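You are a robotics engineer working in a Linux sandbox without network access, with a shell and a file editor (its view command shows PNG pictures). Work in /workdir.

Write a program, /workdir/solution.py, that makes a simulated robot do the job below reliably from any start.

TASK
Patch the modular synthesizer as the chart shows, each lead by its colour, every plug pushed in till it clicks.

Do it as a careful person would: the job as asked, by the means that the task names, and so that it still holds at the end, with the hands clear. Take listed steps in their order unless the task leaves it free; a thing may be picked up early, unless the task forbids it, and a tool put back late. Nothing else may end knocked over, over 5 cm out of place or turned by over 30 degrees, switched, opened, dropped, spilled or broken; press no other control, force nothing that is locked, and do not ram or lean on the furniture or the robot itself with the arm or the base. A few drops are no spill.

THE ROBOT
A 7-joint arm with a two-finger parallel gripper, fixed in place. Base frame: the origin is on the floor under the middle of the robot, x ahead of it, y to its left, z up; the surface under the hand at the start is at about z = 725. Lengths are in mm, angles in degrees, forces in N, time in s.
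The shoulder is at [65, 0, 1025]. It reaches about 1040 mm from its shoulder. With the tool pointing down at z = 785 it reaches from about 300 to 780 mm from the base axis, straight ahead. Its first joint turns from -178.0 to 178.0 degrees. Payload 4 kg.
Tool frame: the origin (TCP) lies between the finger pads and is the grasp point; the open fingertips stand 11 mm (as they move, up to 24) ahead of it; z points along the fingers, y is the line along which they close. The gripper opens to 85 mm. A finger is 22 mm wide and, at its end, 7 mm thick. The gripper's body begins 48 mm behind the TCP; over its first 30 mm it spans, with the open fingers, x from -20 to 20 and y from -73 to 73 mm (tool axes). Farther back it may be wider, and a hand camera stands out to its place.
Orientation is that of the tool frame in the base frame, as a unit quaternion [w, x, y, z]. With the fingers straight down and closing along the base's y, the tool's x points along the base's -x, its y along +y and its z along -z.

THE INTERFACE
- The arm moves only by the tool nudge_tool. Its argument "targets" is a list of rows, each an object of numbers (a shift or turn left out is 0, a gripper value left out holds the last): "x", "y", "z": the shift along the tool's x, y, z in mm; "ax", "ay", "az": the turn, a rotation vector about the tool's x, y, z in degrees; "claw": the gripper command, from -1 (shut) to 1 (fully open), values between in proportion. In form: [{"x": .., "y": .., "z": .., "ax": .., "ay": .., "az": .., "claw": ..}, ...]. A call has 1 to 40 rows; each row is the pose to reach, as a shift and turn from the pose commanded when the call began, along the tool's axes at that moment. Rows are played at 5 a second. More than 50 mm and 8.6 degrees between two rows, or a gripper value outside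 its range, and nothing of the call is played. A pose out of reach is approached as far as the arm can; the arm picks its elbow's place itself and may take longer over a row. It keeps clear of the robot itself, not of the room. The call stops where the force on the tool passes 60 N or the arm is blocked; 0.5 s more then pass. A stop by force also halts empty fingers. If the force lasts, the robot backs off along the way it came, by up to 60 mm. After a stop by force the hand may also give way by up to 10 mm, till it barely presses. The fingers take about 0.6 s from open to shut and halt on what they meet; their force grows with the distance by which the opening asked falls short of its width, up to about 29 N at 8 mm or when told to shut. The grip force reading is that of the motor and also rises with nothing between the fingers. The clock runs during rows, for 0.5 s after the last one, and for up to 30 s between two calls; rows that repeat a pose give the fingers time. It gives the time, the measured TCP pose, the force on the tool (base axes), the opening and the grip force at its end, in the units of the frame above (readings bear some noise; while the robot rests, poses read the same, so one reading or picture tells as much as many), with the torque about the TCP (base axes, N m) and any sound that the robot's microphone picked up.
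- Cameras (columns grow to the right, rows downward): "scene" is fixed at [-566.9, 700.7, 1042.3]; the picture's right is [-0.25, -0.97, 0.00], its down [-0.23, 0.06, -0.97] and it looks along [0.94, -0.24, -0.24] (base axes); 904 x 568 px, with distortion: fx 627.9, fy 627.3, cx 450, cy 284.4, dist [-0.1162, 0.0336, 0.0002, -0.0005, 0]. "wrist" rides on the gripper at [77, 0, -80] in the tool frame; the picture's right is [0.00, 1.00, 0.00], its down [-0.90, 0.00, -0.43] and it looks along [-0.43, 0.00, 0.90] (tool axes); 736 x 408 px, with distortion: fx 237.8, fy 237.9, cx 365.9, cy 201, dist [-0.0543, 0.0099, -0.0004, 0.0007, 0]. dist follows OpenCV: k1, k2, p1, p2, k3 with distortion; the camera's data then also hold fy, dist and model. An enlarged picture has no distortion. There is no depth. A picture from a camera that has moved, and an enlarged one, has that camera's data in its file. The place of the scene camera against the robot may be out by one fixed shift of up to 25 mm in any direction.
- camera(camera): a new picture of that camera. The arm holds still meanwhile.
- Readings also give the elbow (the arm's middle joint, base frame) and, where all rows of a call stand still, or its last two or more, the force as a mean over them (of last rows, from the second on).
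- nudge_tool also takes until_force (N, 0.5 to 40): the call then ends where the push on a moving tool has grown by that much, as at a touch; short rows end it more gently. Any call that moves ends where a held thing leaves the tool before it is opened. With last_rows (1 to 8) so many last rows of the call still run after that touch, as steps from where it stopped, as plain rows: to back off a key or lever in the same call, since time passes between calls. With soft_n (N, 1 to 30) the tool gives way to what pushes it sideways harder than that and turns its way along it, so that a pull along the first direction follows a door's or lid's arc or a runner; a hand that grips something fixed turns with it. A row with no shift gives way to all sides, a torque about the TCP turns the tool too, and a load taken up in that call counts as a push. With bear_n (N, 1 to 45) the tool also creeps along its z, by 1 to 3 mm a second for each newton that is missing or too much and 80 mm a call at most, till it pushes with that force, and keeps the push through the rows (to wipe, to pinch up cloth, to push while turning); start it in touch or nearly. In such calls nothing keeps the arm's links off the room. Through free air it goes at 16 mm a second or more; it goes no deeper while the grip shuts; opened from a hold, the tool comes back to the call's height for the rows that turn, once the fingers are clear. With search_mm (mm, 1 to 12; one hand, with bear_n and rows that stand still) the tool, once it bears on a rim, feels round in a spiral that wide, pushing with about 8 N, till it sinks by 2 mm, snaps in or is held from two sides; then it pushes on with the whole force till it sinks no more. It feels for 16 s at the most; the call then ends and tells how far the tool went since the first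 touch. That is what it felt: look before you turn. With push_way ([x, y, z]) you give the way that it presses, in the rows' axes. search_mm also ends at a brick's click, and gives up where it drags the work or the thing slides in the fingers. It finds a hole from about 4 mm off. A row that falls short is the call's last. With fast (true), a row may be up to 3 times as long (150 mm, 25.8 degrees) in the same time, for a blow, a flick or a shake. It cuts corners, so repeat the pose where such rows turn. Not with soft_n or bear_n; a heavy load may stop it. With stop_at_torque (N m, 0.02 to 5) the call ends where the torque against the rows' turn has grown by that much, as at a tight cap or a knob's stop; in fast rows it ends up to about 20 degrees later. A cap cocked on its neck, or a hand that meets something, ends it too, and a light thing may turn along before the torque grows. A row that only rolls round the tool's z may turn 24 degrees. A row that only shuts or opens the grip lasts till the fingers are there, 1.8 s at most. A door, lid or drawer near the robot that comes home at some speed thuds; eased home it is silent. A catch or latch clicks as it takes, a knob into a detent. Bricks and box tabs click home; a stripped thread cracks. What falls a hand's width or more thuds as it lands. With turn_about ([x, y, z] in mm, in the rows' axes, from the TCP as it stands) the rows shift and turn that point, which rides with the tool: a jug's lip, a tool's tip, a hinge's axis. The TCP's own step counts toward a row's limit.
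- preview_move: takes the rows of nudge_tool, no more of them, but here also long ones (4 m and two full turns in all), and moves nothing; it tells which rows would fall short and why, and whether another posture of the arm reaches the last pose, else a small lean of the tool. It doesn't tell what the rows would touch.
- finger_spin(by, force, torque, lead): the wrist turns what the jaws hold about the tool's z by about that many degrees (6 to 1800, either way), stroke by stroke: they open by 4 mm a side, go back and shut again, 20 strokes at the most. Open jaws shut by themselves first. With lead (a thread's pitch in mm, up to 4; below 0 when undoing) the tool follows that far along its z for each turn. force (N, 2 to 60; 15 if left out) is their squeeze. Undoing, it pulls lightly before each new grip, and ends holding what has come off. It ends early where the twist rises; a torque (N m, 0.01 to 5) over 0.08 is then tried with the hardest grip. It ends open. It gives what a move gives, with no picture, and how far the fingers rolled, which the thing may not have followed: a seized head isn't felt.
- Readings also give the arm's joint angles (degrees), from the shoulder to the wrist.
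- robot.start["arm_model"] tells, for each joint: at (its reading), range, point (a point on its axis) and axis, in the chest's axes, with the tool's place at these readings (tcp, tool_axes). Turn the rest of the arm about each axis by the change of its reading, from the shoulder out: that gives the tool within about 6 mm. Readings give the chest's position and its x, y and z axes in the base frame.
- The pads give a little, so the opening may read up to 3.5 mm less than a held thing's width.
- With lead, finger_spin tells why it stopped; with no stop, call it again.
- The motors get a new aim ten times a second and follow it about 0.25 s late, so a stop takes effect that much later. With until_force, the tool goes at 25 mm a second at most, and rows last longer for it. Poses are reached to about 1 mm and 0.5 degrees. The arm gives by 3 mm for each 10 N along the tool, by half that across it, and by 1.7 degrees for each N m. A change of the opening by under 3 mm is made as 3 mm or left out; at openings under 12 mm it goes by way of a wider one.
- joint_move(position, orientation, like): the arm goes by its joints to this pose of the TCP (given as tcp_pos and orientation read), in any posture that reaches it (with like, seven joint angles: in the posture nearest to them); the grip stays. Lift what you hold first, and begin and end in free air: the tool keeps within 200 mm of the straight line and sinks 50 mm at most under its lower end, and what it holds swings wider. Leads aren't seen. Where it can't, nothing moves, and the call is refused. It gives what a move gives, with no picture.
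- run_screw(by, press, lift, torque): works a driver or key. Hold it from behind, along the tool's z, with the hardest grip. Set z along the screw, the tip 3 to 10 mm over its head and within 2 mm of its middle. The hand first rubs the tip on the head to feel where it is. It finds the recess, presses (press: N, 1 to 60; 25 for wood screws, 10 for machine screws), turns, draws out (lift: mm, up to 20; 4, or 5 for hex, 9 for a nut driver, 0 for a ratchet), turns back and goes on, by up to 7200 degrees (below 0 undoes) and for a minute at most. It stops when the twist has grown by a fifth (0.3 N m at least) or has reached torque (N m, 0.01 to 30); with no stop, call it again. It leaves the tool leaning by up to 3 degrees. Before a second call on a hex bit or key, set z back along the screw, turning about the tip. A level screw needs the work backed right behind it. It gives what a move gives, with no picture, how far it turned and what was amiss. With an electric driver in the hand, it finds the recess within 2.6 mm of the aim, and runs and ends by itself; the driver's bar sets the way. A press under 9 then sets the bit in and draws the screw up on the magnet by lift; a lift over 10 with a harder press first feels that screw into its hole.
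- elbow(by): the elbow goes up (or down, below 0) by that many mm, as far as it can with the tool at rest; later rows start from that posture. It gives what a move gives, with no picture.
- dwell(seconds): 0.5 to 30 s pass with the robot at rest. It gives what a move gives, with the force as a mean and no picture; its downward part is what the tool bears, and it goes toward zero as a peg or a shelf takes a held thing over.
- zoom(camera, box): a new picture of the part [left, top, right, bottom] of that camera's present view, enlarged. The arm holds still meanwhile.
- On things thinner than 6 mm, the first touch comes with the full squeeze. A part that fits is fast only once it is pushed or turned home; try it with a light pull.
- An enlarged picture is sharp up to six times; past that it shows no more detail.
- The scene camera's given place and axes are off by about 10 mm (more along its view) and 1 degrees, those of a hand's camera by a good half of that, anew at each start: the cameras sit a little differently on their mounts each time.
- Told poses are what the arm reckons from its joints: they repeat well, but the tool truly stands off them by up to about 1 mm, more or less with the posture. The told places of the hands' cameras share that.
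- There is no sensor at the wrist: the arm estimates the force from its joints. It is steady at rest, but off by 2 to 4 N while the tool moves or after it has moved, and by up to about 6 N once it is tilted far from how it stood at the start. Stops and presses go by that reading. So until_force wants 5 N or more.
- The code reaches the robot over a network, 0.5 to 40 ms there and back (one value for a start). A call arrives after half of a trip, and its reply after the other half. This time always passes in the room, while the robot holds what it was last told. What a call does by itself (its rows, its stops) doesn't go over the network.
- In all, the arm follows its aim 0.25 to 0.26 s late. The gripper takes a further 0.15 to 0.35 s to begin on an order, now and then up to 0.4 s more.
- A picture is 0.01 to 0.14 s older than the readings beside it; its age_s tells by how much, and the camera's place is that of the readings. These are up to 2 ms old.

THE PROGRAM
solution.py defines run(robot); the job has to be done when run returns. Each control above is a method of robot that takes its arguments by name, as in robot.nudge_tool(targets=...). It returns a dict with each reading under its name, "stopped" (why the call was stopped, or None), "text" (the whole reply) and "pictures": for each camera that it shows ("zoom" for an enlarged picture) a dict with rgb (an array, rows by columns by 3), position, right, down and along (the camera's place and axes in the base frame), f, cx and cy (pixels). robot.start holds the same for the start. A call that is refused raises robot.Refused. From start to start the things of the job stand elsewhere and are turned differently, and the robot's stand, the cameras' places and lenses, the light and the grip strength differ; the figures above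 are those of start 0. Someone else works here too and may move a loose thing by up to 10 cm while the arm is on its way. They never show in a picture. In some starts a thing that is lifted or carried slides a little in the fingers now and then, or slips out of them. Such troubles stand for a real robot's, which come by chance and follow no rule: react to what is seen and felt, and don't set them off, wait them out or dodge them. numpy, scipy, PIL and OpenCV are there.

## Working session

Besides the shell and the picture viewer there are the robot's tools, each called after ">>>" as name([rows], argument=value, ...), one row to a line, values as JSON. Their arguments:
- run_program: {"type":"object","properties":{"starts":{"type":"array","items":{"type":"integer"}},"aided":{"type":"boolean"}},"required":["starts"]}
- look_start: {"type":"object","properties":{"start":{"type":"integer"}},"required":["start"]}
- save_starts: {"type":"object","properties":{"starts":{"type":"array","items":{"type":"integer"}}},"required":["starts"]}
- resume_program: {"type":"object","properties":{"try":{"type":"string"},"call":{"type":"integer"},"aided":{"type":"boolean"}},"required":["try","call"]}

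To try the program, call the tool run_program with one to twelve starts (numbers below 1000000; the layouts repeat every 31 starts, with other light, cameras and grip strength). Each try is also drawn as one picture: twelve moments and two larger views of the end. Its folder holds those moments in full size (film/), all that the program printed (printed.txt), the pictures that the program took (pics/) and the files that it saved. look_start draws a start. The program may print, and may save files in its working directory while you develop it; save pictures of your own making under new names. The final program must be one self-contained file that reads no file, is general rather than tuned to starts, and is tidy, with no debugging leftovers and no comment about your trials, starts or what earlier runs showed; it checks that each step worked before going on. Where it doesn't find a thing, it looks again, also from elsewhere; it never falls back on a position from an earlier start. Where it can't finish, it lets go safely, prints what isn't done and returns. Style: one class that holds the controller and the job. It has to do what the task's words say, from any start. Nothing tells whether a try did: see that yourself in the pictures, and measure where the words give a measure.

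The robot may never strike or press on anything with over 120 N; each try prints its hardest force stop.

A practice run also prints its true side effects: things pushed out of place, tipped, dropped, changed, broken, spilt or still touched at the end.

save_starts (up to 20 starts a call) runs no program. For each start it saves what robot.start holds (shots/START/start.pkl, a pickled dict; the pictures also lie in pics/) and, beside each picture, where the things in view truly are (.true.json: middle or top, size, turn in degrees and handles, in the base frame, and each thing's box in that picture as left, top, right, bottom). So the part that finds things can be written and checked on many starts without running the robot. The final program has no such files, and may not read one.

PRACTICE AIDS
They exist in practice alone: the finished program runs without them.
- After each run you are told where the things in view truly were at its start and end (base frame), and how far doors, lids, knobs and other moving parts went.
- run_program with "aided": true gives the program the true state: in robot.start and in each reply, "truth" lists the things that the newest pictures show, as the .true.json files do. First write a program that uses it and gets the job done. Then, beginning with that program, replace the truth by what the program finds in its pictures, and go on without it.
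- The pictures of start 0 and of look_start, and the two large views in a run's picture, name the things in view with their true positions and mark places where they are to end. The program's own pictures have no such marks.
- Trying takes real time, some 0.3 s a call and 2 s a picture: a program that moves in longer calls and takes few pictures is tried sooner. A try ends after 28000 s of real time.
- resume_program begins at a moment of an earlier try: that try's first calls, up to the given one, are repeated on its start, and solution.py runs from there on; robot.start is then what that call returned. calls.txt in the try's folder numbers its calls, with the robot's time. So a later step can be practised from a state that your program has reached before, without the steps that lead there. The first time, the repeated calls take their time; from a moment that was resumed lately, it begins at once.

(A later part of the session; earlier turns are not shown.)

```bash
cd /workdir && sed -n 960,1360p core.py
```

```text
            readings.append(leads)
        self.patch = max(filter(None, readings), key=len, default={})
        return bool(self.patch)

    # ---- Plugs in pictures

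    @staticmethod
    def balanced(rgb):
        """The picture without its colour cast."""
        some = rgb[::6, ::6].reshape(-1, 3) + 1.
        some = some[(some.mean(1) > 50) & (some.max(1) < 252)]
        chroma, white = some / some.mean(1, keepdims=True), np.array([1.05, 1, 0.95])
        for tolerance in (0.25, 0.12, 0.06):
            grey = np.abs(chroma / white - 1).max(1, initial=0) < tolerance
            if grey.sum() > 50:
                white = np.median(chroma[grey], 0)
        return cv2.GaussianBlur((rgb / white / 255).astype(np.float32), (0, 0), 0.6)

    def tint(self, view, colour):
        """How much each pixel looks like a lead of this colour, from 0 to 1."""
        if 'hsv' not in view:
            rgb = self.balanced(view['rgb'])
            view['hsv'], view['light'] = cv2.cvtColor(rgb, cv2.COLOR_RGB2HSV), np.log(rgb.mean(2) + 0.05)
        if colour not in view:
            hue, saturation, value = np.moveaxis(view['hsv'], 2, 0)
            if colour == 'white':
                distance = max(self.table_place(view['eye'])[2], 100)
                shrink = min(1, distance / view['f'] / 0.8)
                small = cv2.resize(view['light'], None, fx=shrink, fy=shrink, interpolation=cv2.INTER_AREA)
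                size = int(34 * view['f'] * shrink / distance) | 1
                ground = cv2.medianBlur(np.uint8(np.clip(small * 75 + 230, 0, 255)), size) / 75 - 230 / 75
                ground = np.maximum(ground, cv2.morphologyEx(small, cv2.MORPH_OPEN, disc(size // 2 | 1)))
                rise = view['light'] - cv2.resize(ground, view['light'].shape[::-1])
                like = np.clip((rise - 0.04) / 0.1, 0, 1) * np.clip((0.24 - saturation) / 0.08, 0, 1)
            else:
                middle, width = HUES[colour]
                apart = np.abs((hue - middle + 180) % 360 - 180)
                chroma = saturation * value
                like = (np.clip((saturation - 0.17) / 0.2, 0, 1) * np.clip((1.15 - apart / width) / 0.3, 0, 1)
                        * np.clip((chroma - 0.025) / 0.03, 0, 1))
                like = np.minimum(like, np.clip(2 * chroma / (cv2.dilate(chroma * like, disc(7)) + 1e-3) - 0.5, 0, 1))
            view[colour] = like.astype(np.float32)
        return view[colour]

    @staticmethod
    def outline(middles, ways, eye):
        """Points on the edges of plugs seen from eye, their outward normals, and the part that each lies on."""
        ray = unit(middles - eye)
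        side = unit(np.cross(ways, ray))
        ahead, across = np.cross(ray, side), np.cross(ways, side)
        cos, sin = np.sum(ways * ray, 1)[:, None], np.sum(ways * ahead, 1)[:, None]
        t, r, part = np.array([(t, s * r, part) for t, r, part in FLANKS for s in (1, -1)]).T
        points = [t[:, None] * ways[:, None] + r[:, None] * side[:, None]]
        normals, parts = [np.sign(r)[:, None] * side[:, None]], [part]
        for rims, angles, part in CURVES:
            a, b = np.cos(np.radians(angles)), np.sin(np.radians(angles))
            flat = np.maximum(np.hypot(b, a * cos), 1e-6)
            outermost = np.argmax((a * sin)[..., None] * rims[:, 0] + flat[..., None] * rims[:, 1], -1)
            t, r = np.moveaxis(rims[outermost], -1, 0)
            points.append(t[..., None] * ways[:, None] + (r * b / flat)[..., None] * side[:, None]
                          + (r * a * np.sum(across * ahead, 1)[:, None] / flat)[..., None] * across[:, None])
            normals.append(a[:, None] * ahead[:, None] + b[:, None] * side[:, None])
            parts.append(np.full(len(angles), part))
        for t, r, angles in STEPS:
            a, b = np.cos(np.radians(angles))[:, None], np.sin(np.radians(angles))[:, None]
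            points.append(t * ways[:, None] + r * (b * side[:, None] + a * across[:, None]))
            normals.append(unit(a * ahead[:, None] + b * (cos * side)[:, None]))
            parts.append(np.full(len(angles), INNER))
        return middles[:, None] + np.concatenate(points, 1), np.concatenate(normals, 1), np.concatenate(parts)

    def edge_match(self, view, middles, ways, gap):
        """For each point of the plugs' outlines, how clear an edge runs along there, up to 1."""
        if ('edges', gap) not in view:
            width = max(0.8, 0.6 * gap * view['f'] / norm(middles.mean(0) - view['eye']))
            rgb = cv2.GaussianBlur(view['rgb'].astype(np.float32), (0, 0), width)
            slope = (cv2.Sobel(rgb, -1, 1, 0) + 1j * cv2.Sobel(rgb, -1, 0, 1)) * 0.3 * width
            field = (slope ** 2).mean(2) / (rgb.mean(2) + 25) ** 2
            field /= np.abs(field) + 0.12 ** 2
            view['edges', gap] = np.dstack([field.real, field.imag]).astype(np.float32)
        points, normals, parts = self.outline(middles, ways, view['eye'])
        out = (project(view, points + 0.5 * normals) - project(view, points)) @ [1, 1j] + 1e-9
        return ((sample(view['edges', gap], view, points) @ [1, 1j]) * np.abs(out) ** 2 / out ** 2).real, parts

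    def colour_match(self, view, colour, middles, ways, gap):
        """How well the colour fills the plugs' outlines and ends at them."""
        if (colour, gap) not in view:
            scale = view['f'] / norm(middles.mean(0) - view['eye'])
            view[colour, gap] = cv2.GaussianBlur(self.tint(view, colour), (0, 0), max(0.5, 0.7 * gap * scale))
        points, normals, parts = self.outline(middles, ways, view['eye'])
        body = np.isin(parts, (SIDE, FRONT, REAR))
        points, normals = points[:, body], normals[:, body]
        step = sample(view[colour, gap], view, points - gap * normals) - sample(view[colour, gap], view, points + gap * normals)
        inner = middles[:, None] + np.array([7, 2, -3, -8, -16, -21])[:, None] * ways[:, None]
        return 0.8 * step.mean(1) / 0.85 + 0.2 * sample(view[colour, gap], view, inner).mean(1)

    def plug_match(self, view, colour, middles, ways, gap):
        """How well plugs at these places show in a picture; gap is the width over which edges are judged."""
        edges, parts = self.edge_match(view, middles, ways, gap)
        shape = edges @ PART_WEIGHTS[parts.astype(int)] / PART_WEIGHTS[parts.astype(int)].sum()
        if colour is None:
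            return shape
        share = 0.3 if colour == 'white' else 0.55
        return (1 - share) * shape + share * self.colour_match(view, colour, middles, ways, gap)

    def trace_plug(self, view, middle, way, shifts, tilts, reaches=(1.2, 0.8, 0.5, 0.5)):
        """Draws a plug's outline onto the nearest edges; the rows of shifts and tilts are the doubts in its place.

        Gives the middle, the way, and the share of the outline that then lies on edges.
        """
        if 'smooth' not in view:
            view['smooth'] = cv2.GaussianBlur(view['rgb'].astype(np.float32), (0, 0), 1.)
        moves = np.zeros((len(shifts) + len(tilts), 2, 3))
        moves[:len(shifts), 0], moves[len(shifts):, 1] = shifts, tilts
        x = np.zeros(len(moves))
        pixel = norm(middle - view['eye']) / view['f']
        for reach in reaches:
            places = np.tensordot(x + np.vstack([0 * x, 0.02 * np.eye(len(x))]), moves, 1) + [middle, way]
            points, normals, parts = self.outline(places[:, 0], unit(places[:, 1]), view['eye'])
            ticks = np.arange(-reach - 1.5 * pixel, reach + 1.6 * pixel, pixel / 2)
            along = np.cross(normals[0], unit(middle - view['eye']))
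            grid = (points[0][:, None, None] + ticks[:, None, None] * normals[0][:, None, None]
                    + np.array([-0.3, 0, 0.3])[:, None] * along[:, None, None])
            profile = sample(view['smooth'], view, grid).mean(2)
            slope = norm(profile[:, 2:] - profile[:, :-2]) / (profile.mean((1, 2))[:, None] + 25)
            peak = (slope[:, 1:-1] >= slope[:, 2:]) & (slope[:, 1:-1] >= slope[:, :-2])
            k = np.argmax(peak * np.sqrt(slope[:, 1:-1]) * np.exp(-0.5 * (ticks[2:-2] / reach) ** 2), 1)
            a, b, c = (slope[np.arange(len(k)), k + i] for i in range(3))
            offset = ticks[k + 2] + pixel / 4 * np.clip((a - c) / (a - 2 * b + c - 1e-9), -1, 1)
            clear = peak.any(1) * b ** 2 / (b ** 2 + 0.035 ** 2)
            pixels = project(view, points)
            out = (project(view, points[0] + 0.1 * normals[0]) - pixels[0]) * 10
            jacobian = np.sum((pixels[1:] - pixels[0]) * out, -1).T / 0.02 / np.sum(out * out, -1)[:, None]
            doubt = np.where(parts == INNER, 0.5, 0.05 + 0.4 * pixel + 0.12 * (reach - 0.5))
            step = 0 * x
            for _ in range(5):
                weight = clear / (doubt ** 2 + (offset - jacobian @ step) ** 2) / 2
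                step = np.linalg.solve((jacobian.T * weight) @ jacobian + np.eye(len(x)), jacobian.T @ (weight * offset) - x)
            x += step
        on_edge = clear * np.exp(-0.5 * ((offset - jacobian @ step) / (1.5 * doubt)) ** 2)
        middle, way = np.tensordot(x, moves, 1) + [middle, way]
        return middle, unit(way), np.average(on_edge, weights=PART_WEIGHTS[parts.astype(int)])

    def unrest(self, middles, ways):
        """A cost for plugs that would be sunk into their support, and a slight one for those that float."""
        ends = self.support(middles[:, None] + np.array([-11, 10])[:, None] * ways[:, None]) - 6
        return 0.03 * np.maximum(-ends - 0.5, 0).sum(1) + 0.02 * np.tanh(np.abs(ends) / 4).sum(1)

    def fit_plug(self, views, colour, middle, way, shifts, tilts):
        """Moves a loose plug to where it fits the pictures; the rows of shifts and tilts span the search."""
        random = np.random.default_rng(0)
        mean, spread = np.zeros(5), np.eye(5)

        def place(x):
            return middle + x[..., :3] @ shifts, unit(way + x[..., 3:] @ tilts)

        for gap in (2., 1.2, 0.7):
            spread = spread + np.eye(5) * (0.12 * gap) ** 2
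            for _ in range(3):
                x = np.vstack([mean, random.multivariate_normal(mean, spread, 220)])
                score = np.mean([self.plug_match(v, colour, *place(x), gap) for v in views], 0)
                order = np.argsort(self.unrest(*place(x)) - score)[:22]
                weights = np.linspace(1, 0.1, len(order))
                moved = x[order] - mean
                spread = 0.25 * spread + 0.75 * (moved.T * weights) @ moved / weights.sum()
                mean = weights @ x[order] / weights.sum()
        return place(mean)

    def search_plug(self, views, colour, middles):
        """The loose plug that best fits the pictures, sought in every direction from these places."""
        k = np.arange(260) + 0.5
        z, around = np.r_[1 - k / 130, np.zeros(40)], np.r_[k * 2.39996, np.arange(40) * np.pi / 20]
        ways = np.column_stack([np.sqrt(1 - z * z) * np.cos(around), np.sqrt(1 - z * z) * np.sin(around), z])
        places = (middles[:, None, None] + np.array([-5, 0, 5])[:, None, None] * ways).reshape(-1, 3)
        ways = np.tile(ways, (3 * len(middles), 1))
        score = np.mean([self.plug_match(v, colour, places, ways, 2.) for v in views], 0) - self.unrest(places, ways)
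        fits = []
        for _ in range(2):
            k = score.argmax()
            score[ways @ ways[k] > 0.5] = -np.inf
            fits.append(self.refit_plug(views, colour, places[k], ways[k], 2.))
        return max(fits, key=lambda fit: fit[2].mean() - self.unrest(fit[0][None], fit[1][None])[0])

    def refit_plug(self, views, colour, middle, way, spread):
        """Middle and way of a loose plug near the given ones, and how well it shows in each picture."""
        sight = frame(middle - views[0]['eye'], views[0]['axes'][:, 0]).T
        tilts = frame(way, np.roll(way, 1) + 0.3)[:, :2].T
        middle, way = self.fit_plug(views, colour, middle, way, spread * sight * [[1], [1], [2]], 0.08 * spread * tilts)
        tilts = frame(way, np.roll(way, 1) + 0.3)[:, :2].T
        depth, tilt = (0.8, 0.03) if len(views) > 1 else (3, 0.06)
        fits = [self.trace_plug(v, middle, way, sight * [[1], [1], [depth]], tilt * tilts) for v in views]
        match = [np.sqrt(share * max(self.plug_match(v, colour, m[None], w[None], 0.7)[0], 0))
                 for v, (m, w, share) in zip(views, fits)]
        return fits[0][0], fits[0][1], np.array(match)

    def hand_mask(self, view):
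        """1 where the picture isn't covered by the fingers."""
        p, r = view['pose']
        mask = np.ones(view['rgb'].shape[:2], np.uint8)
        for low, high in hand_boxes(view['opening'])[:7] + [[-2], [2]]:
            corners = np.stack(np.meshgrid(*zip(low, high)), -1).reshape(-1, 3)
            pixels = np.clip(project(view, p + corners @ r.T), -5000, 5000).astype(np.int32)
            cv2.fillConvexPoly(mask, cv2.convexHull(pixels), 0)
        return mask

    def thick_places(self, view, colour):
        """Where the colour is as thick as a plug: (likeness, place if resting, place by its size), likeliest first."""
        thick = cv2.distanceTransform(np.uint8(self.tint(view, colour) > 0.5) * self.hand_mask(view), cv2.DIST_L2, 5)
        thick = cv2.GaussianBlur(thick, (0, 0), 0.4 + view['f'] / 600)
        scale = view['f'] / max(self.table_place(view['eye'])[2], 80)
        j, i = np.nonzero((thick == cv2.dilate(thick, disc(int(8 * scale) | 1))) & (thick > 1.5))
        if not len(i):
            return []
        order = np.argsort(-thick[j, i])[:400]
        sight, size = rays(view, np.column_stack([i, j])[order]), thick[j, i][order] / view['f']
        depth = np.full(len(sight), 40.)
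        for _ in range(25):
            points = view['eye'] + depth[:, None] * sight
            depth += (np.minimum(self.support(points), self.chart_distance(points) + 4) - 6) / norm(sight)
        u, v, w = self.table_place(points).T
        likely = (size * depth > 3.3) & (size * depth < 12) & (np.abs(u) < 440) & (np.abs(v) < 330)
        likely &= self.chart_distance(points) > 3
        for jack in (jack for jack, c in self.plugged.items() if c == colour):
            likely &= norm(np.cross(self.on_panel(JACKS[jack] + 12 * UP) - view['eye'], unit(sight))) > 12
        tilt, around = (a.ravel() for a in np.meshgrid([0, -0.7, 0.7], np.arange(24) * np.pi / 12))
        ways = np.tile(np.column_stack([np.cos(tilt) * np.cos(around), np.cos(tilt) * np.sin(around), np.sin(tilt)]), (3, 1))
        slides = np.repeat([-5, 0, 5], len(tilt))[:, None] * ways
        doubt = 0.1 * (v < -230) + 0.1 * ((np.abs(np.abs(u) - 158) < 12) & (np.abs(v - 18) < 88) & (w > 12))
        places = []
        for k in np.nonzero(likely)[0][:80]:
            match = self.plug_match(view, colour, points[k] + slides, ways, 2.)
            places.append((match.max() - doubt[k], points[k] + slides[match.argmax()],
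                           view['eye'] + sight[k] * min(depth[k], 6 / size[k])))
        places.sort(key=lambda place: -place[0])
        return [a for k, a in enumerate(places) if a[0] > 0.28 and all(norm(a[1] - b[1]) > 18 for b in places[:k])]

    def laid_flat(self, view, colour, middle, way):
        """The plug as it would lie flat on the table along the same lines of sight, and how well that fits."""
        ends = np.array([middle + 15 * way, middle - 15 * way]) - view['eye']
        ends = view['eye'] + ends * (self.on_table([0, 0, 6]) - view['eye'])[2] / ends[:, 2:]
        middle, way = ends.mean(0), unit(ends[0] - ends[1])
        side = np.cross(UP, way)
        middle, way, share = self.trace_plug(view, middle, way, [1.5 * way, side, 0.5 * UP], [0.04 * side])
        return middle, way, np.sqrt(share * max(self.plug_match(view, colour, middle[None], way[None], 0.7)[0], 0))

    def examine(self, colour, point, reach=22.):
        """Looks closely at a place; gives the loose plug of this colour that shows there, or None."""
        view = self.close_up(point, 53 + reach)
        sight = unit(point - view['eye'])
        places = [place for place in self.thick_places(view, colour) if norm(np.cross(place[1] - view['eye'], sight)) < reach]
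        for _, resting, by_size in places[:2] or [(0, point, point - 12 * sight)]:
            middle, way, (match,) = self.search_plug([view], colour, np.array([resting, by_size]))
            lying = self.laid_flat(view, colour, middle, way)
            flat = lying[2] > max(match - 0.03, 0.68) and self.support(lying[0]) > 4
            if flat:
                middle, way, match = lying
            self.show('examine_' + colour, view, [(match, middle, way)])
            if match > (0.5 if places else 0.58) and not self.in_a_jack(middle, way):
                return dict(colour=colour, middle=middle, way=way, match=match, flat=flat, views=[view])
        return None

    def in_a_jack(self, middle, way):
        """Whether a plug seen at this place is one of those that stand in the panel."""
        return way @ self.normal() < -0.7 and any(norm(self.on_panel(JACKS[jack] + 15 * UP) - middle) < 14
                                                  for jack in self.plugged)

    def survey(self):
        """Takes a wide picture and notes where loose plugs seem to be."""
        self.overview = self.picture()
        for colour in self.patch:
            new = [place[:2] for place in self.thick_places(self.overview, colour)]
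            old = [(0.9 * like, place) for like, place in self.loose.get(colour, [])
                   if all(norm(place - other) > 25 for _, other in new)]
            self.loose[colour] = sorted(new + old, key=lambda hint: -hint[0])[:4]

    def plugs_in_sight(self, colour):
        self.survey()
        places = self.thick_places(self.overview, colour)[:6]
        self.show('survey_' + colour, self.overview, marks=[place[1] for place in places])
        found = []
        for _, resting, _ in places:
            if len(found) + list(self.plugged.values()).count(colour) < 2:
                plug = self.examine(colour, resting)
                if plug and all(norm(plug['middle'] - other['middle']) > 11 for other in found):
                    found.append(plug)
        self.note('in sight', colour, [p[0] for p in places], [(p['match'], p['flat'], self.table_place(p['middle']), p['way'] @ level_axes(self.yaw)) for p in found])
        return found

    def cross_sights(self, plug, view):
        """Fits a plug to its last picture and to this one, whatever its distance in the former."""
        first = plug['views'][0]
        along = plug['middle'] + np.arange(-24, 61, 3.)[:, None] * unit(first['eye'] - plug['middle'])
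        thick = cv2.distanceTransform(np.uint8(self.tint(view, plug['colour']) > 0.5), cv2.DIST_L2, 5)
        likely = sample(thick, view, along) * (self.support(along) > 2)
        return self.search_plug([view, first], plug['colour'], np.array([plug['middle'], along[likely.argmax()]]))

    def confirm(self, plug):
        """Looks at a plug from a second side, and places it by both pictures."""
        ray = unit(plug['views'][0]['eye'] - plug['middle'])
        if not self.look_at(plug['middle'], 250, lambda t, r: 3 * np.maximum(28 - between(t, ray), 0)
                            + 30 * np.abs(t @ plug['way'])):
            return False
        view = self.close_up(plug['middle'], 80)
        middle, way, match = self.cross_sights(plug, view)
        self.note('confirm', match, self.table_place(middle), way @ level_axes(self.yaw))
        self.show('confirm_' + plug['colour'], view, [(match[0], middle, way)])
        if match.min() < 0.45 or self.in_a_jack(middle, way):
            return False
        plug.update(middle=middle, way=way, match=match.min(), views=[view, plug['views'][0]])
        return True

    def look_again(self, plug):
        """Places a plug anew by a picture from where the hand is; tells whether it still shows."""
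        colour, view = plug['colour'], self.close_up(plug['middle'], 60)
        views = [view] + plug['views'][:2]
        middle, way, match = self.refit_plug(views, colour, plug['middle'], plug['way'], 1.)
        if match.min() < 0.58:
            middle, way, match = max((middle, way, match), self.cross_sights(plug, view), key=lambda fit: fit[2].min())
        lying = self.laid_flat(view, colour, middle, way)
        if norm(lying[0] - middle) < 2 and between(lying[1], way) < 5:
            middle, way = lying[:2]
        self.note('hover', match, lying[2], self.table_place(middle), way @ level_axes(self.yaw), self.joints())
        self.show('hover_' + colour, view, [(match[0], middle, way)])
        moved = self.examine(colour, plug['middle'], 40.) if match.min() < 0.5 else None
        if moved and moved['match'] > match[0]:
            self.note('moved', moved['match'], self.table_place(moved['middle']), moved['way'] @ level_axes(self.yaw))
            plug.update(moved)
            return True
        plug.update(middle=middle, way=way, views=views)
        return match[0] > 0.45

    def has_moved(self, plug):
        """Places a plug between the open fingers anew; tells whether it is farther off than their shutting makes good."""
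        colour, view = plug['colour'], self.close_up(plug['middle'], 55)
        kept = self.refit_plug([view], colour, plug['middle'], plug['way'], 0.3)
        middle, way, match = self.refit_plug([view], colour, plug['middle'], plug['way'], 3.) if kept[2][0] < 0.6 else kept
        self.note('straddling', kept[2], match, (middle - plug['middle']) @ self.aim[1], between(way, plug['way']))
        self.show('straddle_' + colour, view, [(match[0], middle, way)])
        if match[0] < max(kept[2][0] + 0.08, 0.55):
            return False
        p, y = self.aim[0], self.aim[1][:, 1]
        if abs((middle - p) @ y) < 9 and abs(way @ y) < 0.6:
            middle, way = middle - y * ((middle - p) @ y), unit(way - y * (way @ y))
        moved = norm(middle - plug['middle']) > 3.5 or between(way, plug['way']) > 12
        plug.update(middle=middle, way=way, views=[view])
        return moved

    def trace_cable(self, views, colour, start, way, length):
        """Points along a cable from start on, 8 mm apart, and how clearly two of the pictures show each of them."""
        ridges = []
        for view in views:
            tint, scale = self.tint(view, colour), view['f'] / norm(start - view['eye'])
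            ridge = cv2.GaussianBlur(tint, (0, 0), 1.3 * scale) - 0.5 * cv2.GaussianBlur(tint, (0, 0), 5 * scale)
            ridges.append(np.where(self.hand_mask(view), ridge, 0.2).astype(np.float32))
        bend, around = np.radians([(0, 0)] + [(b, a) for b in (9, 20, 32) for a in range(0, 360, 30)]).T
        bends = np.column_stack([np.sin(bend) * np.cos(around), np.sin(bend) * np.sin(around), np.cos(bend)])
        paths = start + np.mgrid[-2:3:2, -2:3:2, -2:3:2].reshape(3, -1).T[:, None]
        ways, score = np.tile(way, (len(paths), 1)), np.zeros(len(paths))
        for _ in range(int(length / 8)):
            onward = bends @ np.swapaxes(frame(ways, np.roll(ways, 1, -1) + 0.3), 1, 2)
            steps = paths[:, -1, None, None] + np.array([4, 8])[:, None] * onward[:, :, None]
            seen = np.array([sample(ridge, view, steps, 0.2).mean(2)
                             * np.minimum(norm(np.cross(onward, unit(steps[:, :, 0] - view['eye']))) / 0.6, 1)
                             for ridge, view in zip(ridges, views)])
            total = (score[:, None] + seen.sum(0) + 2 * seen.min(0) - 2 * bend ** 2
                     - 0.3 * np.maximum(1 - self.support(steps[:, :, 1]), 0)).ravel()
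            order = np.argsort(-total)[:3000]
            ends = steps[:, :, 1].reshape(-1, 3)[order]
            best = np.sort(np.unique(np.round(ends / 2), axis=0, return_index=True)[1])[:250]
            paths = np.concatenate([paths[order[best] // len(bends)], ends[best, None]], 1)
            ways, score = onward.reshape(-1, 3)[order[best]], total[order[best]]
        return paths[0], np.sort([sample(ridge, view, paths[0]) for ridge, view in zip(ridges, views)], 0)[-2]

    def find_plugs(self, colour):
        """Yields lists of the loose plugs of a colour, as seen from one place after another."""
        hints = [place for like, place in self.loose.get(colour, [])[:2] if like > 0.4]
        if len(hints) == 2 and norm(hints[0] - hints[1]) < 150:
            hints = [np.mean(hints, 0)]
        stations = [self.on_table([u, v, 20]) for u, v in ((0, -110), (-230, 0), (230, 0), (-190, -160), (190, -160),
                                                           (0, 30), (-250, 130), (250, 130))]
        last = hints[0] if hints else self.origin
        for place in hints + sorted(stations, key=lambda station: norm(station - last)):
            if self.look_at(place, 310):
                yield self.plugs_in_sight(colour)

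    def clutter(self, view, points, colours):
        """Whether a picture shows a lead of one of these colours at each point."""
        on_table = self.support(points) > self.table_place(points)[..., 2] - 1
        return np.any([(sample(self.tint(view, c), view, points) > 0.9) & (on_table | (c != 'white')) for c in colours], 0)

    def covered(self, plug):
        """How far other leads lie over a plug or where the fingertips would come down beside it, from 0 to 1."""
        way, side = plug['way'], unit(np.cross(plug['way'], UP + 1e-3))
        others = [c for c in self.patch if c != plug['colour']]
        beside = sheet(plug['middle'] - 3 * UP, way, side, np.arange(-13., 3), np.r_[-17:-9, 10:18])
        over = sheet(plug['middle'] + 4 * UP, way, side, np.arange(-20., 13), np.arange(-3., 4))
        return min(1, 4 * sum(self.clutter(plug['views'][0], grid, colours).mean()
                              for grid, colours in ((beside, self.patch), (over, others))))

    # ---- Choosing how to hold a plug

    @staticmethod
```

```bash
cd /workdir && sed -n 1360,1765p core.py
```

```text
    @staticmethod
    def in_hand(angle):
        """Middle and way of a plug in the tool's axes, when the fingers meet it at this angle from behind.

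        The fingertips' lower corner stands 5 mm beyond the plug's axis, so just clear of a table.
        """
        sin, cos = np.sin(np.radians(angle)), np.cos(np.radians(angle))
        way = np.array([sin, 0, cos])
        side = 1 if angle <= 90 else -1
        return [-11 * side, 0, 24] + 5 * np.array([cos, 0, -sin]) + (11.5 * side - 5 * cos / sin) * way, way

    @staticmethod
    def holding(held, middle, axes):
        """The tool's poses that put a held plug at middle, with its way as the z and the hand's y as the y of axes."""
        r = axes @ frame(held[1], np.cross([0, 1., 0], held[1])).T
        return middle - r @ held[0], r

    def grasps(self, plug, angles, near):
        """Tool poses that take the plug, the poses from which they are approached, and the holds."""
        way, middle = plug['way'], plug['middle']
        roll = np.radians(np.r_[np.arange(0, 360, 15.), -18, -12, -8, -4, 4, 8, 12, 18])
        level = frame(way, UP + 1e-3)
        tops = np.vstack([np.cos(roll)[:, None] * level[:, 0] + np.sin(roll)[:, None] * level[:, 1], self.normal()])
        out = []
        for angle in angles:
            held = self.in_hand(abs(angle))
            p, r = self.holding(held, middle, frame(way, tops))
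            if angle < 0:
                r = r * [-1, -1, 1]
                held = held[0] * [-1, 1, 1], held[1] * [-1, 1, 1]
            room = self.room(p, r, OPEN)
            backs = unit(frame(way, tops)[..., 0] - r[..., 2])
            for k in np.nonzero(room > -4.4)[0]:
                grasp = p[k] + frame(way, tops[k])[:, 0] * np.clip(0.8 - room[k], 0, 3.4)
                cost = 10 * max(0.5 - room[k], 0) + 0.1 * between(tops[k], UP)
                out.append(dict(p=grasp, r=r[k], hover=grasp + 55 * backs[k], held=held, cost=cost, angle=angle))
        if not out:
            return []
        p, hover, r = (np.array([g[key] for g in out]) for key in ('p', 'hover', 'r'))
        q, reach = self.posture(p, r, near)
        free = np.minimum(self.room(p, r, OPEN), self.room(hover, r, OPEN)) > -1.2
        reach += self.brushing(p, r, OPEN) + 0.3 * self.postures(hover, r)[1].min(1)
        for g, q, reach, free in zip(out, q, reach, free):
            g.update(q=q, cost=g['cost'] + reach if free else np.inf)
        return sorted((g for g in out if np.isfinite(g['cost'])), key=lambda g: g['cost'])

    def seatings(self, jack, held, r_now, near):
        """The ways of setting a held plug into a jack, the cheapest first.

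        The hand had better lean away from the jack at the lead's other end, or the cable comes to lie across it.
        """
        n, axes = self.normal(), panel_axes(self.yaw)
        lean = np.radians(np.arange(0, 360, 10.))
        tops = np.cos(lean)[:, None] * axes[:, 0] + np.sin(lean)[:, None] * axes[:, 1]
        p, r = self.holding(held, self.on_panel(JACKS[jack]) + (TIP - SEATED) * n, frame(-n, tops))
        q, cost = self.posture(p, r, near)
        way = r_now @ held[1]
        untwisted = turn(unit(np.cross(way, -n)) * np.radians(between(way, -n))) @ r_now
        twist = between(r[..., 1], untwisted[:, 1])
        tip = self.on_panel(JACKS[jack]) + 10 * n
        sight = unit(p + r @ self.told_mount[0] + (10 + SEATED) * n - tip)[:, None]
        hidden = 5 * np.maximum(6 - self.clearance(tip + sight * np.arange(15, 130, 6)[:, None]).min(1), 0)
        for other in self.plugged:
            mast = self.on_panel(JACKS[other] + np.arange(5, 60, 6)[:, None] * UP) - tip
            aside = norm(mast - sight * np.maximum(np.sum(mast * sight, -1, keepdims=True), 0)).min(1)
            hidden += 3 * np.maximum(12 - aside, 0)
        cost += (0.2 * twist + hidden + self.brushing(p, r, OPEN) + 0.3 * self.postures(p + 100 * n, r)[1].min(1)
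                 + np.where(self.room(p, r, OPEN) > 0, 0, np.inf))
        if self.tether is not None:
            cost += 70 * np.clip(tops @ unit(self.tether - self.on_panel(JACKS[jack] + 35 * UP)) + 0.1, 0, 1)
        return [dict(jack=jack, p=p[k], r=r[k], q=q[k], cost=cost[k], lean=np.degrees(lean[k]), twist=twist[k])
                for k in np.argsort(cost) if np.isfinite(cost[k])]

    def way_to_jack(self, start, near, seating):
        above = seating['p'] + 95 * self.normal(), seating['r']
        return self.route(start, near, above, seating['q'], HOLDING)

    def jack_cost(self, jack, jacks, point):
        """A cost for going from a point to this one of the jacks; the one in front had better come last."""
        return 0.1 * norm(self.on_panel(JACKS[jack]) - point) + 12 * any(other[1] < jack[1] for other in jacks)

    def direct_plans(self, plug, near, closing=None):
        """(cost, grasp, seating) for the grasps from which a plug can go straight into a jack.

        With closing, only those in which the fingers close about along that line.
        """
        grasps = [(g['cost'] + STEEPNESS[g['angle']] + self.tried_before(plug, g), g)
                  for g in self.grasps(plug, STEEPNESS, near) if closing is None or between(g['r'][:, 1], closing) < 35]
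        plans, jacks = [], self.missing(plug['colour'])
        for cost, grasp in sorted(grasps, key=lambda pair: pair[0])[:5]:
            for jack in jacks:
                plans += [(cost + self.jack_cost(jack, jacks, plug['middle']) + seating['cost'], grasp, seating)
                          for seating in self.seatings(jack, grasp['held'], grasp['r'], grasp['q'])[:7:3]]
        return sorted(plans, key=lambda plan: plan[0])[:12]

    def indirect_plans(self, plug, near, closing=None):
        """(cost, grasp, None) for the grasps from which a plug has to be laid down and gripped anew."""
        plans = [(120 + g['cost'] + 0.2 * abs(abs(g['angle']) - 75) + 30 * (g['angle'] < 0) + self.tried_before(plug, g), g, None)
                 for g in self.grasps(plug, FROM_ABOVE, near) if closing is None or between(g['r'][:, 1], closing) < 35]
        return sorted(plans, key=lambda plan: plan[0])[:8]

    def tried_before(self, plug, grasp):
        """A cost for earlier grasps of this plug that came to nothing, the more so for those like this one."""
        return sum(28 + 40 * (norm(rotvec(r.T @ grasp['r'])) < 0.45)
                   for middle, r in self.tried if norm(middle - plug['middle']) < 25)

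    def goes_on(self, colour, grasp, seating, q):
        """Whether the arm could get on from a grasp, made with these joint angles, to a seating or else to the table."""
        lifted = grasp['p'] + 50 * UP, grasp['r']
        if seating:
            onward = self.way_to_jack(lifted, q, seating)
            return self.can_follow(q, lifted, onward and onward + [(seating['p'], seating['r'])]) is not None
        return not grasp['held'] or self.way_to_table(colour, grasp['held'], lifted, q) is not None

    def resting_places(self, colour, held, start, near):
        """Tool poses and postures that lay a held plug on the table where it is easy to take again, the best first."""
        middle, way = start[0] + start[1] @ held[0], start[1] @ held[1]
        u, v, heading = (a.ravel() for a in np.meshgrid(np.arange(-320, 321, 32.), np.arange(-150, 120, 25.),
                                                        np.arange(24) * np.pi / 12))
        middles = self.on_table(np.column_stack([u, v, 0 * u + 7]))
        ways = np.column_stack([np.cos(heading), np.sin(heading), 0 * u])
        cost = 0.15 * norm(middles - middle) + 0.2 * between(ways, way)
        for before, _ in self.tried:
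            cost += 0.5 * np.maximum(50 - norm(middles - before), 0)
        for jack in (jack for jack, c in self.plugged.items() if c == colour):
            twin = self.on_panel(JACKS[jack] + 50 * UP)
            cost += np.maximum(norm(middles - 60 * ways - twin) - 210, 0) + np.maximum(norm((middles - twin)[:, :2]) - 205, 0)
            cost += 3 * np.maximum(norm(middles - norm(held[0]) * ways - twin) - self.slack, 0)
        body = middles[:, None] + np.array([-45, -30, -15, 0, 15, 30])[:, None] * ways[:, None]
        cost[self.clearance(body + 20 * UP).min(1) < 24] = np.inf
        cost += np.maximum(-160 - self.table_place(body)[..., 1].min(1), 0) + 2.5 * len(self.plugged) * (np.abs(u) < 190)
        if self.tether is None:
            cost += 1.5 * (np.maximum(-110 - v, 0) + np.maximum(-160 - self.table_place(middles - 180 * ways)[:, 1], 0))
        best = np.argsort(cost)[:900]
        middles, ways, cost = middles[best], ways[best], cost[best]
        beside = (middles[:, None, None] + np.arange(-20, 21, 4)[:, None] * ways[:, None, None]
                  + np.arange(-20, 21, 4)[:, None, None] * np.cross(ways, UP)[:, None, None])
        cost += 200 * self.clutter(self.overview, beside - 4 * UP, self.patch).mean((1, 2))
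        for swung in (-0.3, 0.3):
            p, r = self.holding(self.in_hand(33), middles, frame(ways @ about_z(swung), UP))
            q, cramped = self.postures(p, r)
            cost += (0.4 * np.where(q[..., 5] * near[5] > 0, cramped, cramped + 150).min(1)
                     + 10 * np.maximum(0.5 - self.room(p, r, OPEN), 0))
        p, r = self.holding(held, middles, frame(ways, np.sign(held[1][0]) * UP))
        p[:, 2] += np.clip(1 - self.room(p, r, OPEN), 0, 12)
        q, reach = self.posture(p, r, near)
        cost += reach + np.where(self.room(p, r, OPEN) > 0, 0, np.inf)
        return [(cost[k], p[k], r[k], q[k]) for k in np.argsort(cost)[np.r_[:32:4, 32:300:30]] if np.isfinite(cost[k])]

    def as_laid(self, colour, held, pose):
        """The plug as it lies on the table between the fingers."""
        p, r = pose
        middle, way = p + r @ held[0], unit(np.cross(r[:, 1], UP))
        return dict(colour=colour, middle=middle + UP * (6 - self.table_place(middle)[2]), way=way * np.sign(way @ r @ held[1]))

    def regrips(self, plug, plans, start, near):
        """Yields the grasps of those plans that the arm can carry out, starting with the fingers astride the plug."""
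        for _, grasp, seating in plans:
            q = self.can_follow(near, start, [(grasp['p'], grasp['r'])], False)
            if q is not None and self.goes_on(plug['colour'], grasp, seating, q):
                yield grasp

    def way_to_table(self, colour, held, start, near, onward=False):
        """A path to just over a place where the held plug can be laid down, and the pose that lays it there.

        With onward, places from which the fingers can go straight on to plug it in come first.
        """
        first = None
        for cost, p, r, q in self.resting_places(colour, held, start, near):
            path = self.route(start, near, (p + 35 * UP - 25 * r @ held[1], r), q, HOLDING)
            q = self.can_follow(near, start, path and path + [(p, r)])
            if q is None:
                continue
            plug, first = self.as_laid(colour, held, (p, r)), first or (path, (p, r))
            if not onward or any(self.regrips(plug, self.direct_plans(plug, q, r[:, 1])[:6:2], (p, r), q)):
                self.note('   to table', cost, self.table_place(p), r @ held[1] @ level_axes(self.yaw), onward)
                return path, (p, r)
        self.note('   no onward place', first is not None)
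        return first

    # ---- Taking a plug

    def holds(self):
        """Whether the fingers are shut on a plug's barrel."""
        return 9 < self.reading['opening'] < 13.5

    def go_over(self, colour, plans):
        """Goes to the hovering pose of the cheapest plan that the arm can carry out; gives its grasp, or None."""
        for cost, grasp, seating in sorted(plans, key=lambda plan: plan[0]):
            there = self.route(self.aim, self.joints(), (grasp['hover'], grasp['r']), grasp['q'], OPEN)
            q = self.can_follow(self.joints(), self.aim, there and there + [(grasp['p'], grasp['r'])])
            if q is not None and self.goes_on(colour, grasp, seating, q) and self.travel(there):
                self.among_cables = True
                self.raise_elbow()
                self.note('plan', cost, grasp['angle'], grasp['q'], seating and (seating['jack'], seating['lean'], seating['twist']))
                if self.in_reach([(grasp['p'], grasp['r'])]):
                    return grasp
        return None

    def nearest_grasp(self, plug, angle):
        """The grasp of the plug, at about this angle, that is most like the way the hand stands; or None."""
        def swing(grasp):
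            return np.degrees(norm(rotvec(self.aim[1].T @ grasp['r'])))

        angles = [a for a in {*STEEPNESS, *FROM_ABOVE} if abs(a - angle) <= 15]
        return min((g for g in self.grasps(plug, angles, self.joints()) if swing(g) < 35), default=None,
                   key=lambda g: g['cost'] + swing(g) + abs(g['angle'] - angle))

    def descend(self, grasp):
        """Brings the open fingers down to a grasp, feeling for what is in the way; tells whether they got there."""
        back, self.aim = unit(grasp['hover'] - grasp['p']), self.pose()
        near = grasp['p'] + back * np.clip((self.aim[0] - grasp['p']) @ back, 20, 38)
        arrived = (self.glide((near, grasp['r']), step=18)
                   and self.move((grasp['p'], grasp['r']), step=5, settle=1, until_force=12))
        self.note('at grasp', (self.pose()[0] - grasp['p']) @ level_axes(self.yaw), self.force())
        return arrived or norm(self.pose()[0] - grasp['p']) < 3.5

    def skim(self, grasp):
        """Goes to a grasp near by, the fingers astride the lead and just clear of what it lies on."""
        p, r = (np.array(part) for part in zip(*self.rows(self.aim, [(grasp['p'], grasp['r'])], 12, 6)))
        p[:, 2] += np.clip(2 - self.room(p, r, OPEN), 0, 12)
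        path = list(zip(p, r)) + [(grasp['p'], grasp['r'])]
        if self.room(p, r, OPEN).min() > -1 and self.in_reach(path):
            self.move(*path, settle=1, until_force=16)
        self.note('skimmed', grasp['angle'], (self.pose()[0] - grasp['p']) @ level_axes(self.yaw), self.force())
        return self.off((grasp['p'], grasp['r'])) < 9

    def straddle(self, plug, grasp):
        """Brings the open fingers astride a plug: straight down or, if something lies beside it, along its lead."""
        for along in (0, -30, 30):
            offset = along * unit(plug['way'] * [1, 1, 0])
            aside = dict(grasp, p=grasp['p'] + offset, hover=grasp['hover'] + offset)
            if along and (self.room(aside['p'][None], grasp['r'][None], OPEN)[0] < -1.2
                          or not self.in_reach([(aside['p'], grasp['r'])])):
                continue
            if self.descend(aside):
                return not along or self.skim(grasp)
            self.shift(22 * unit(grasp['hover'] - grasp['p']))
        return False

    def pinches_cable(self, colour):
        """Whether the shut fingers hold a cable, and not that of another lead."""
        if not 1 < self.reading['opening'] < 13.5:
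            return False
        p, r = self.pose()
        view = self.close_up(p + 10 * r[:, 2], 50)
        slit = sheet(p + 12 * r[:, 0], r[:, 1], r[:, 2], np.arange(-1., 1.1), np.arange(-10., 26))
        shares = {c: sample(self.tint(view, c), view, slit).mean() for c in self.patch if c != 'white'}
        self.note('slit', shares)
        self.show('slit_' + colour, view, dots=slit[::5, 1])
        return max(shares.values()) < shares.get(colour, 0) + 0.15

    def raise_grip(self):
        """Lifts what the shut fingers hold; tells whether it came along."""
        lifted = self.shift(50 * UP)
        self.trail = []
        return lifted

    def seek_behind(self, plug):
        """Opens the fingers, backs them along the lead and looks for a plug that has slid away. Gives it, or None."""
        self.fingers(OPEN)
        p, r = self.aim
        back = 10 * UP - 35 * unit(plug['way'] * [1, 1, 0])
        self.shift(back if self.room((p + back)[None], r[None], OPEN)[0] > 0 else 20 * UP)
        found = self.examine(plug['colour'], plug['middle'] - 12 * plug['way'], 45.)
        self.note('SOUGHT', found and (found['match'], found['flat'], (found['middle'] - plug['middle']) @ r, between(found['way'], plug['way'])))
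        return found

    def follow(self, plug, angle):
        """Brings the fingers to a plug that has moved; tells whether they got there."""
        grasp = self.nearest_grasp(plug, angle)
        return grasp is not None and self.skim(grasp)

    def lift(self, plug, angle):
        """Shuts the fingers that stand astride a plug, at about this angle, and lifts it. Gives the hold, or None."""
        for tries in (1, 2, 3):
            if self.has_moved(plug):
                self.follow(plug, angle)
            p, r = self.pose()
            opening = self.fingers(0)
            self.note('shut', opening, self.reading['finger_force'])
            held = r.T @ (plug['middle'] - p) * [1, 0, 1], unit(r.T @ plug['way'] * [1, 0, 1]), 0.
            if self.holds():
                return self.look_at_held(plug['colour'], held)[0] if self.raise_grip() else None
            if opening > HOLDING:
                self.tried += [(plug['middle'], r)] * 2
                return None
            if self.table_place(plug['middle'])[2] > 20 and self.pinches_cable(plug['colour']):
                return held if self.raise_grip() else None
            plug = tries < 3 and self.seek_behind(plug)
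            if not (plug and self.follow(plug, angle)):
                break
        return None

    def take(self, plug):
        """Takes a loose plug by its barrel or, if there is no way to, by its cable. Gives the hold, or None."""
        colour = plug['colour']
        for _ in range(3):
            plans = self.direct_plans(plug, self.joints()) + self.indirect_plans(plug, self.joints())
            grasp = self.go_over(colour, [plan for plan in plans if plan[0] + 50 * self.covered(plug) < 240])
            if grasp is None:
                break
            self.tried.append((plug['middle'], grasp['r']))
            if not self.look_again(plug):
                return None
            grasp = self.nearest_grasp(plug, grasp['angle'])
            if grasp:
                return self.lift(plug, grasp['angle']) if self.straddle(plug, grasp) else None
        return self.take_by_cable(plug)

    def view_cable(self, colour, start, way, length, middle, half_width):
        """Points along the cable that leaves start along way, as pictures of middle show it; their clearness; the pictures."""
        views = []

        def unlike_before(towards, r):
            return (sum(3 * np.maximum(30 - between(towards, view['eye'] - middle), 0) for view in views)
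                    + 40 * np.maximum(-r[..., 0] @ way, 0))

        for _ in range(3):
            if self.look_at(middle, 270, unlike_before, above=20.):
                views.append(self.close_up(middle, half_width))
        points, clear = self.trace_cable(views, colour, start, way, length) if len(views) > 1 else ([], [])
        self.note('CABLE', clear, len(points) and self.table_place(points[::3]))
        [self.show('cable_%d' % i, v, dots=points) for i, v in enumerate(views)]  #dev
        return points, clear, views

    def pinches(self, colour, traced, k, towards):
        """(cost, grasp) for pinching a traced cable at its point k, deep between the pads. Its loose end lies towards 1 or -1."""
        points, clear, views = traced
        if clear[k - 1:k + 2].mean() < 0.25 or clear[:k + 1].mean() < 0.2:
            return []
        along = towards * unit(points[k + 1] - points[k - 1])
        piece = dict(middle=points[k] + 3 * along, way=along)
        beside = sheet(points[k], along, unit(np.cross(along, UP)), np.arange(-11., 12), np.arange(-16., 17))
        crowded = min(self.clutter(view, beside, set(self.patch) - {colour}).mean() for view in views)
        plans = []
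        for grasp in self.grasps(piece, (65, 90, 115, -90), self.joints())[:3]:
            p, r = grasp['p'] + np.arange(2., 15, 2)[:, None] * grasp['r'][:, 2], grasp['r']
            depth = 2 * np.cumprod(self.room(p, np.tile(r, (len(p), 1, 1)), OPEN) > 1).sum()
            grasp.update(p=grasp['p'] + depth * r[:, 2], length=8 * k)
            plans.append((grasp['cost'] + 300 * crowded + 30 * (grasp['angle'] < 0) + 25 * np.sum(clear[:k] < 0.15)
                          + self.tried_before(piece, grasp), grasp))
        return plans

    def pinch(self, colour, plans):
        """Shuts the fingers on a cable as the cheapest plan has it; gives the grasp, or None."""
        grasp = self.go_over(colour, [(*plan, None) for plan in sorted(plans, key=lambda plan: plan[0])[:10]])
        if grasp is None:
            return None
        self.tried.append((grasp['p'] + 12 * grasp['r'][:, 2], grasp['r']))
        if not self.descend(grasp) and self.off((grasp['p'], grasp['r'])) > 10:
            return None
        self.fingers(0)
        self.note('pinched', self.reading['opening'], grasp['length'])
        return grasp if self.pinches_cable(colour) else None

    def take_by_cable(self, plug):
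        """Pinches the cable near a loose plug. Gives a hold for where the plug then is, or None."""
        colour, start, plans = plug['colour'], plug['middle'] - 23 * plug['way'], []
        traced = self.view_cable(colour, start, -plug['way'], 150, start - 40 * plug['way'], 240)
        for k in range(1, len(traced[0]) - 1, 2):
            for cost, grasp in self.pinches(colour, traced, k, -1):
                chord = grasp['r'].T @ (plug['middle'] - traced[0][k]) * [1, 0, 1]
                grasp['held'] = grasp['r'].T @ (plug['middle'] - grasp['p']), unit(chord), 0.
                plans.append((cost + 4 * k, grasp))
        grasp = self.pinch(colour, plans)
        if grasp is None:
            return None
        self.slack = min(self.slack, TETHER - grasp['length'])
        return grasp['held'] if self.raise_grip() else None

    def haul(self, colour):
        """Brings an unseen plug out: pinches its cable far from the plugged end, and swings it round that end."""
        middle = self.on_table([self.table_place(self.tether)[0], -70, 50])
        traced = self.view_cable(colour, self.tether, self.normal(), CABLE - 60, middle, 400)
        grasp = self.pinch(colour, [(cost - 3 * k, dict(grasp, held=None)) for k in range(14, len(traced[0]) - 1, 2)
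                                    for cost, grasp in self.pinches(colour, traced, k, 1)])
        for _, path, end in sorted(self.swings(grasp['length']), key=lambda swing: swing[0]) if grasp else ():
            if self.can_follow(self.joints(), self.aim, path) is not None:
                self.note('HAUL', _, self.table_place(self.aim[0]), self.table_place(path[-1][0]), self.table_place(end))
                self.travel(path, 25, 7)
                self.loose[colour] = [(1., end)]
                self.show('scene', None)
                break

    def swings(self, length):
        """Yields (cost, path, where the loose plug will trail to) for a cable that is pinched this far from its jack."""
        (p0, r0), t = self.aim, np.linspace(0, 1, 9)[1:, None]
        out, tail = p0 - self.tether, 0.8 * (CABLE - length) + 20
        rise = np.minimum(3 * np.minimum(t, 1.05 - t), 1)
        for angle, last in ((a, h) for a in np.radians([-130, -100, -70, -45, 45, 70, 100, 130]) for h in (-35, 10, 50)):
            height = np.where(t < 0.5, out[2], last) * (1 - rise) + rise * max(0.45 * length, out[2])
            reach = np.sqrt(np.maximum(np.minimum(0.82 * length, 240) ** 2 - height ** 2, 900))
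            reach = np.minimum(reach, norm(out[:2]) + 120 * t)
            p = self.tether + reach * (about_z(angle * t[:, 0]) @ unit(out * [1, 1, 0])) + height * UP
            r = about_z(0.6 * angle * t[:, 0]) @ r0
            end = (p0 + tail * unit(out * [1, 1, 0])) * [1, 1, 0]
            for point in p * [1, 1, 0]:
                end = point + unit(end - point) * min(norm(end - point), tail)
            end += UP * self.on_table([0, 0, 6])[2]
            if self.room(p, r, OPEN).min() > 3:
                yield (3 * max(-130 - self.table_place(end)[1], 0) + 2 * max(36 - self.clearance(end + 30 * UP), 0)
                       + 15 * abs(angle) + 0.5 * last + 0.2 * self.brushing(p, r, OPEN).max()), list(zip(p, r)), end

    def lay_down(self, colour, held, onward=False):
        """Lays the held plug on the table or, if there is no way to, on what is below; tells whether it is on the table."""
```

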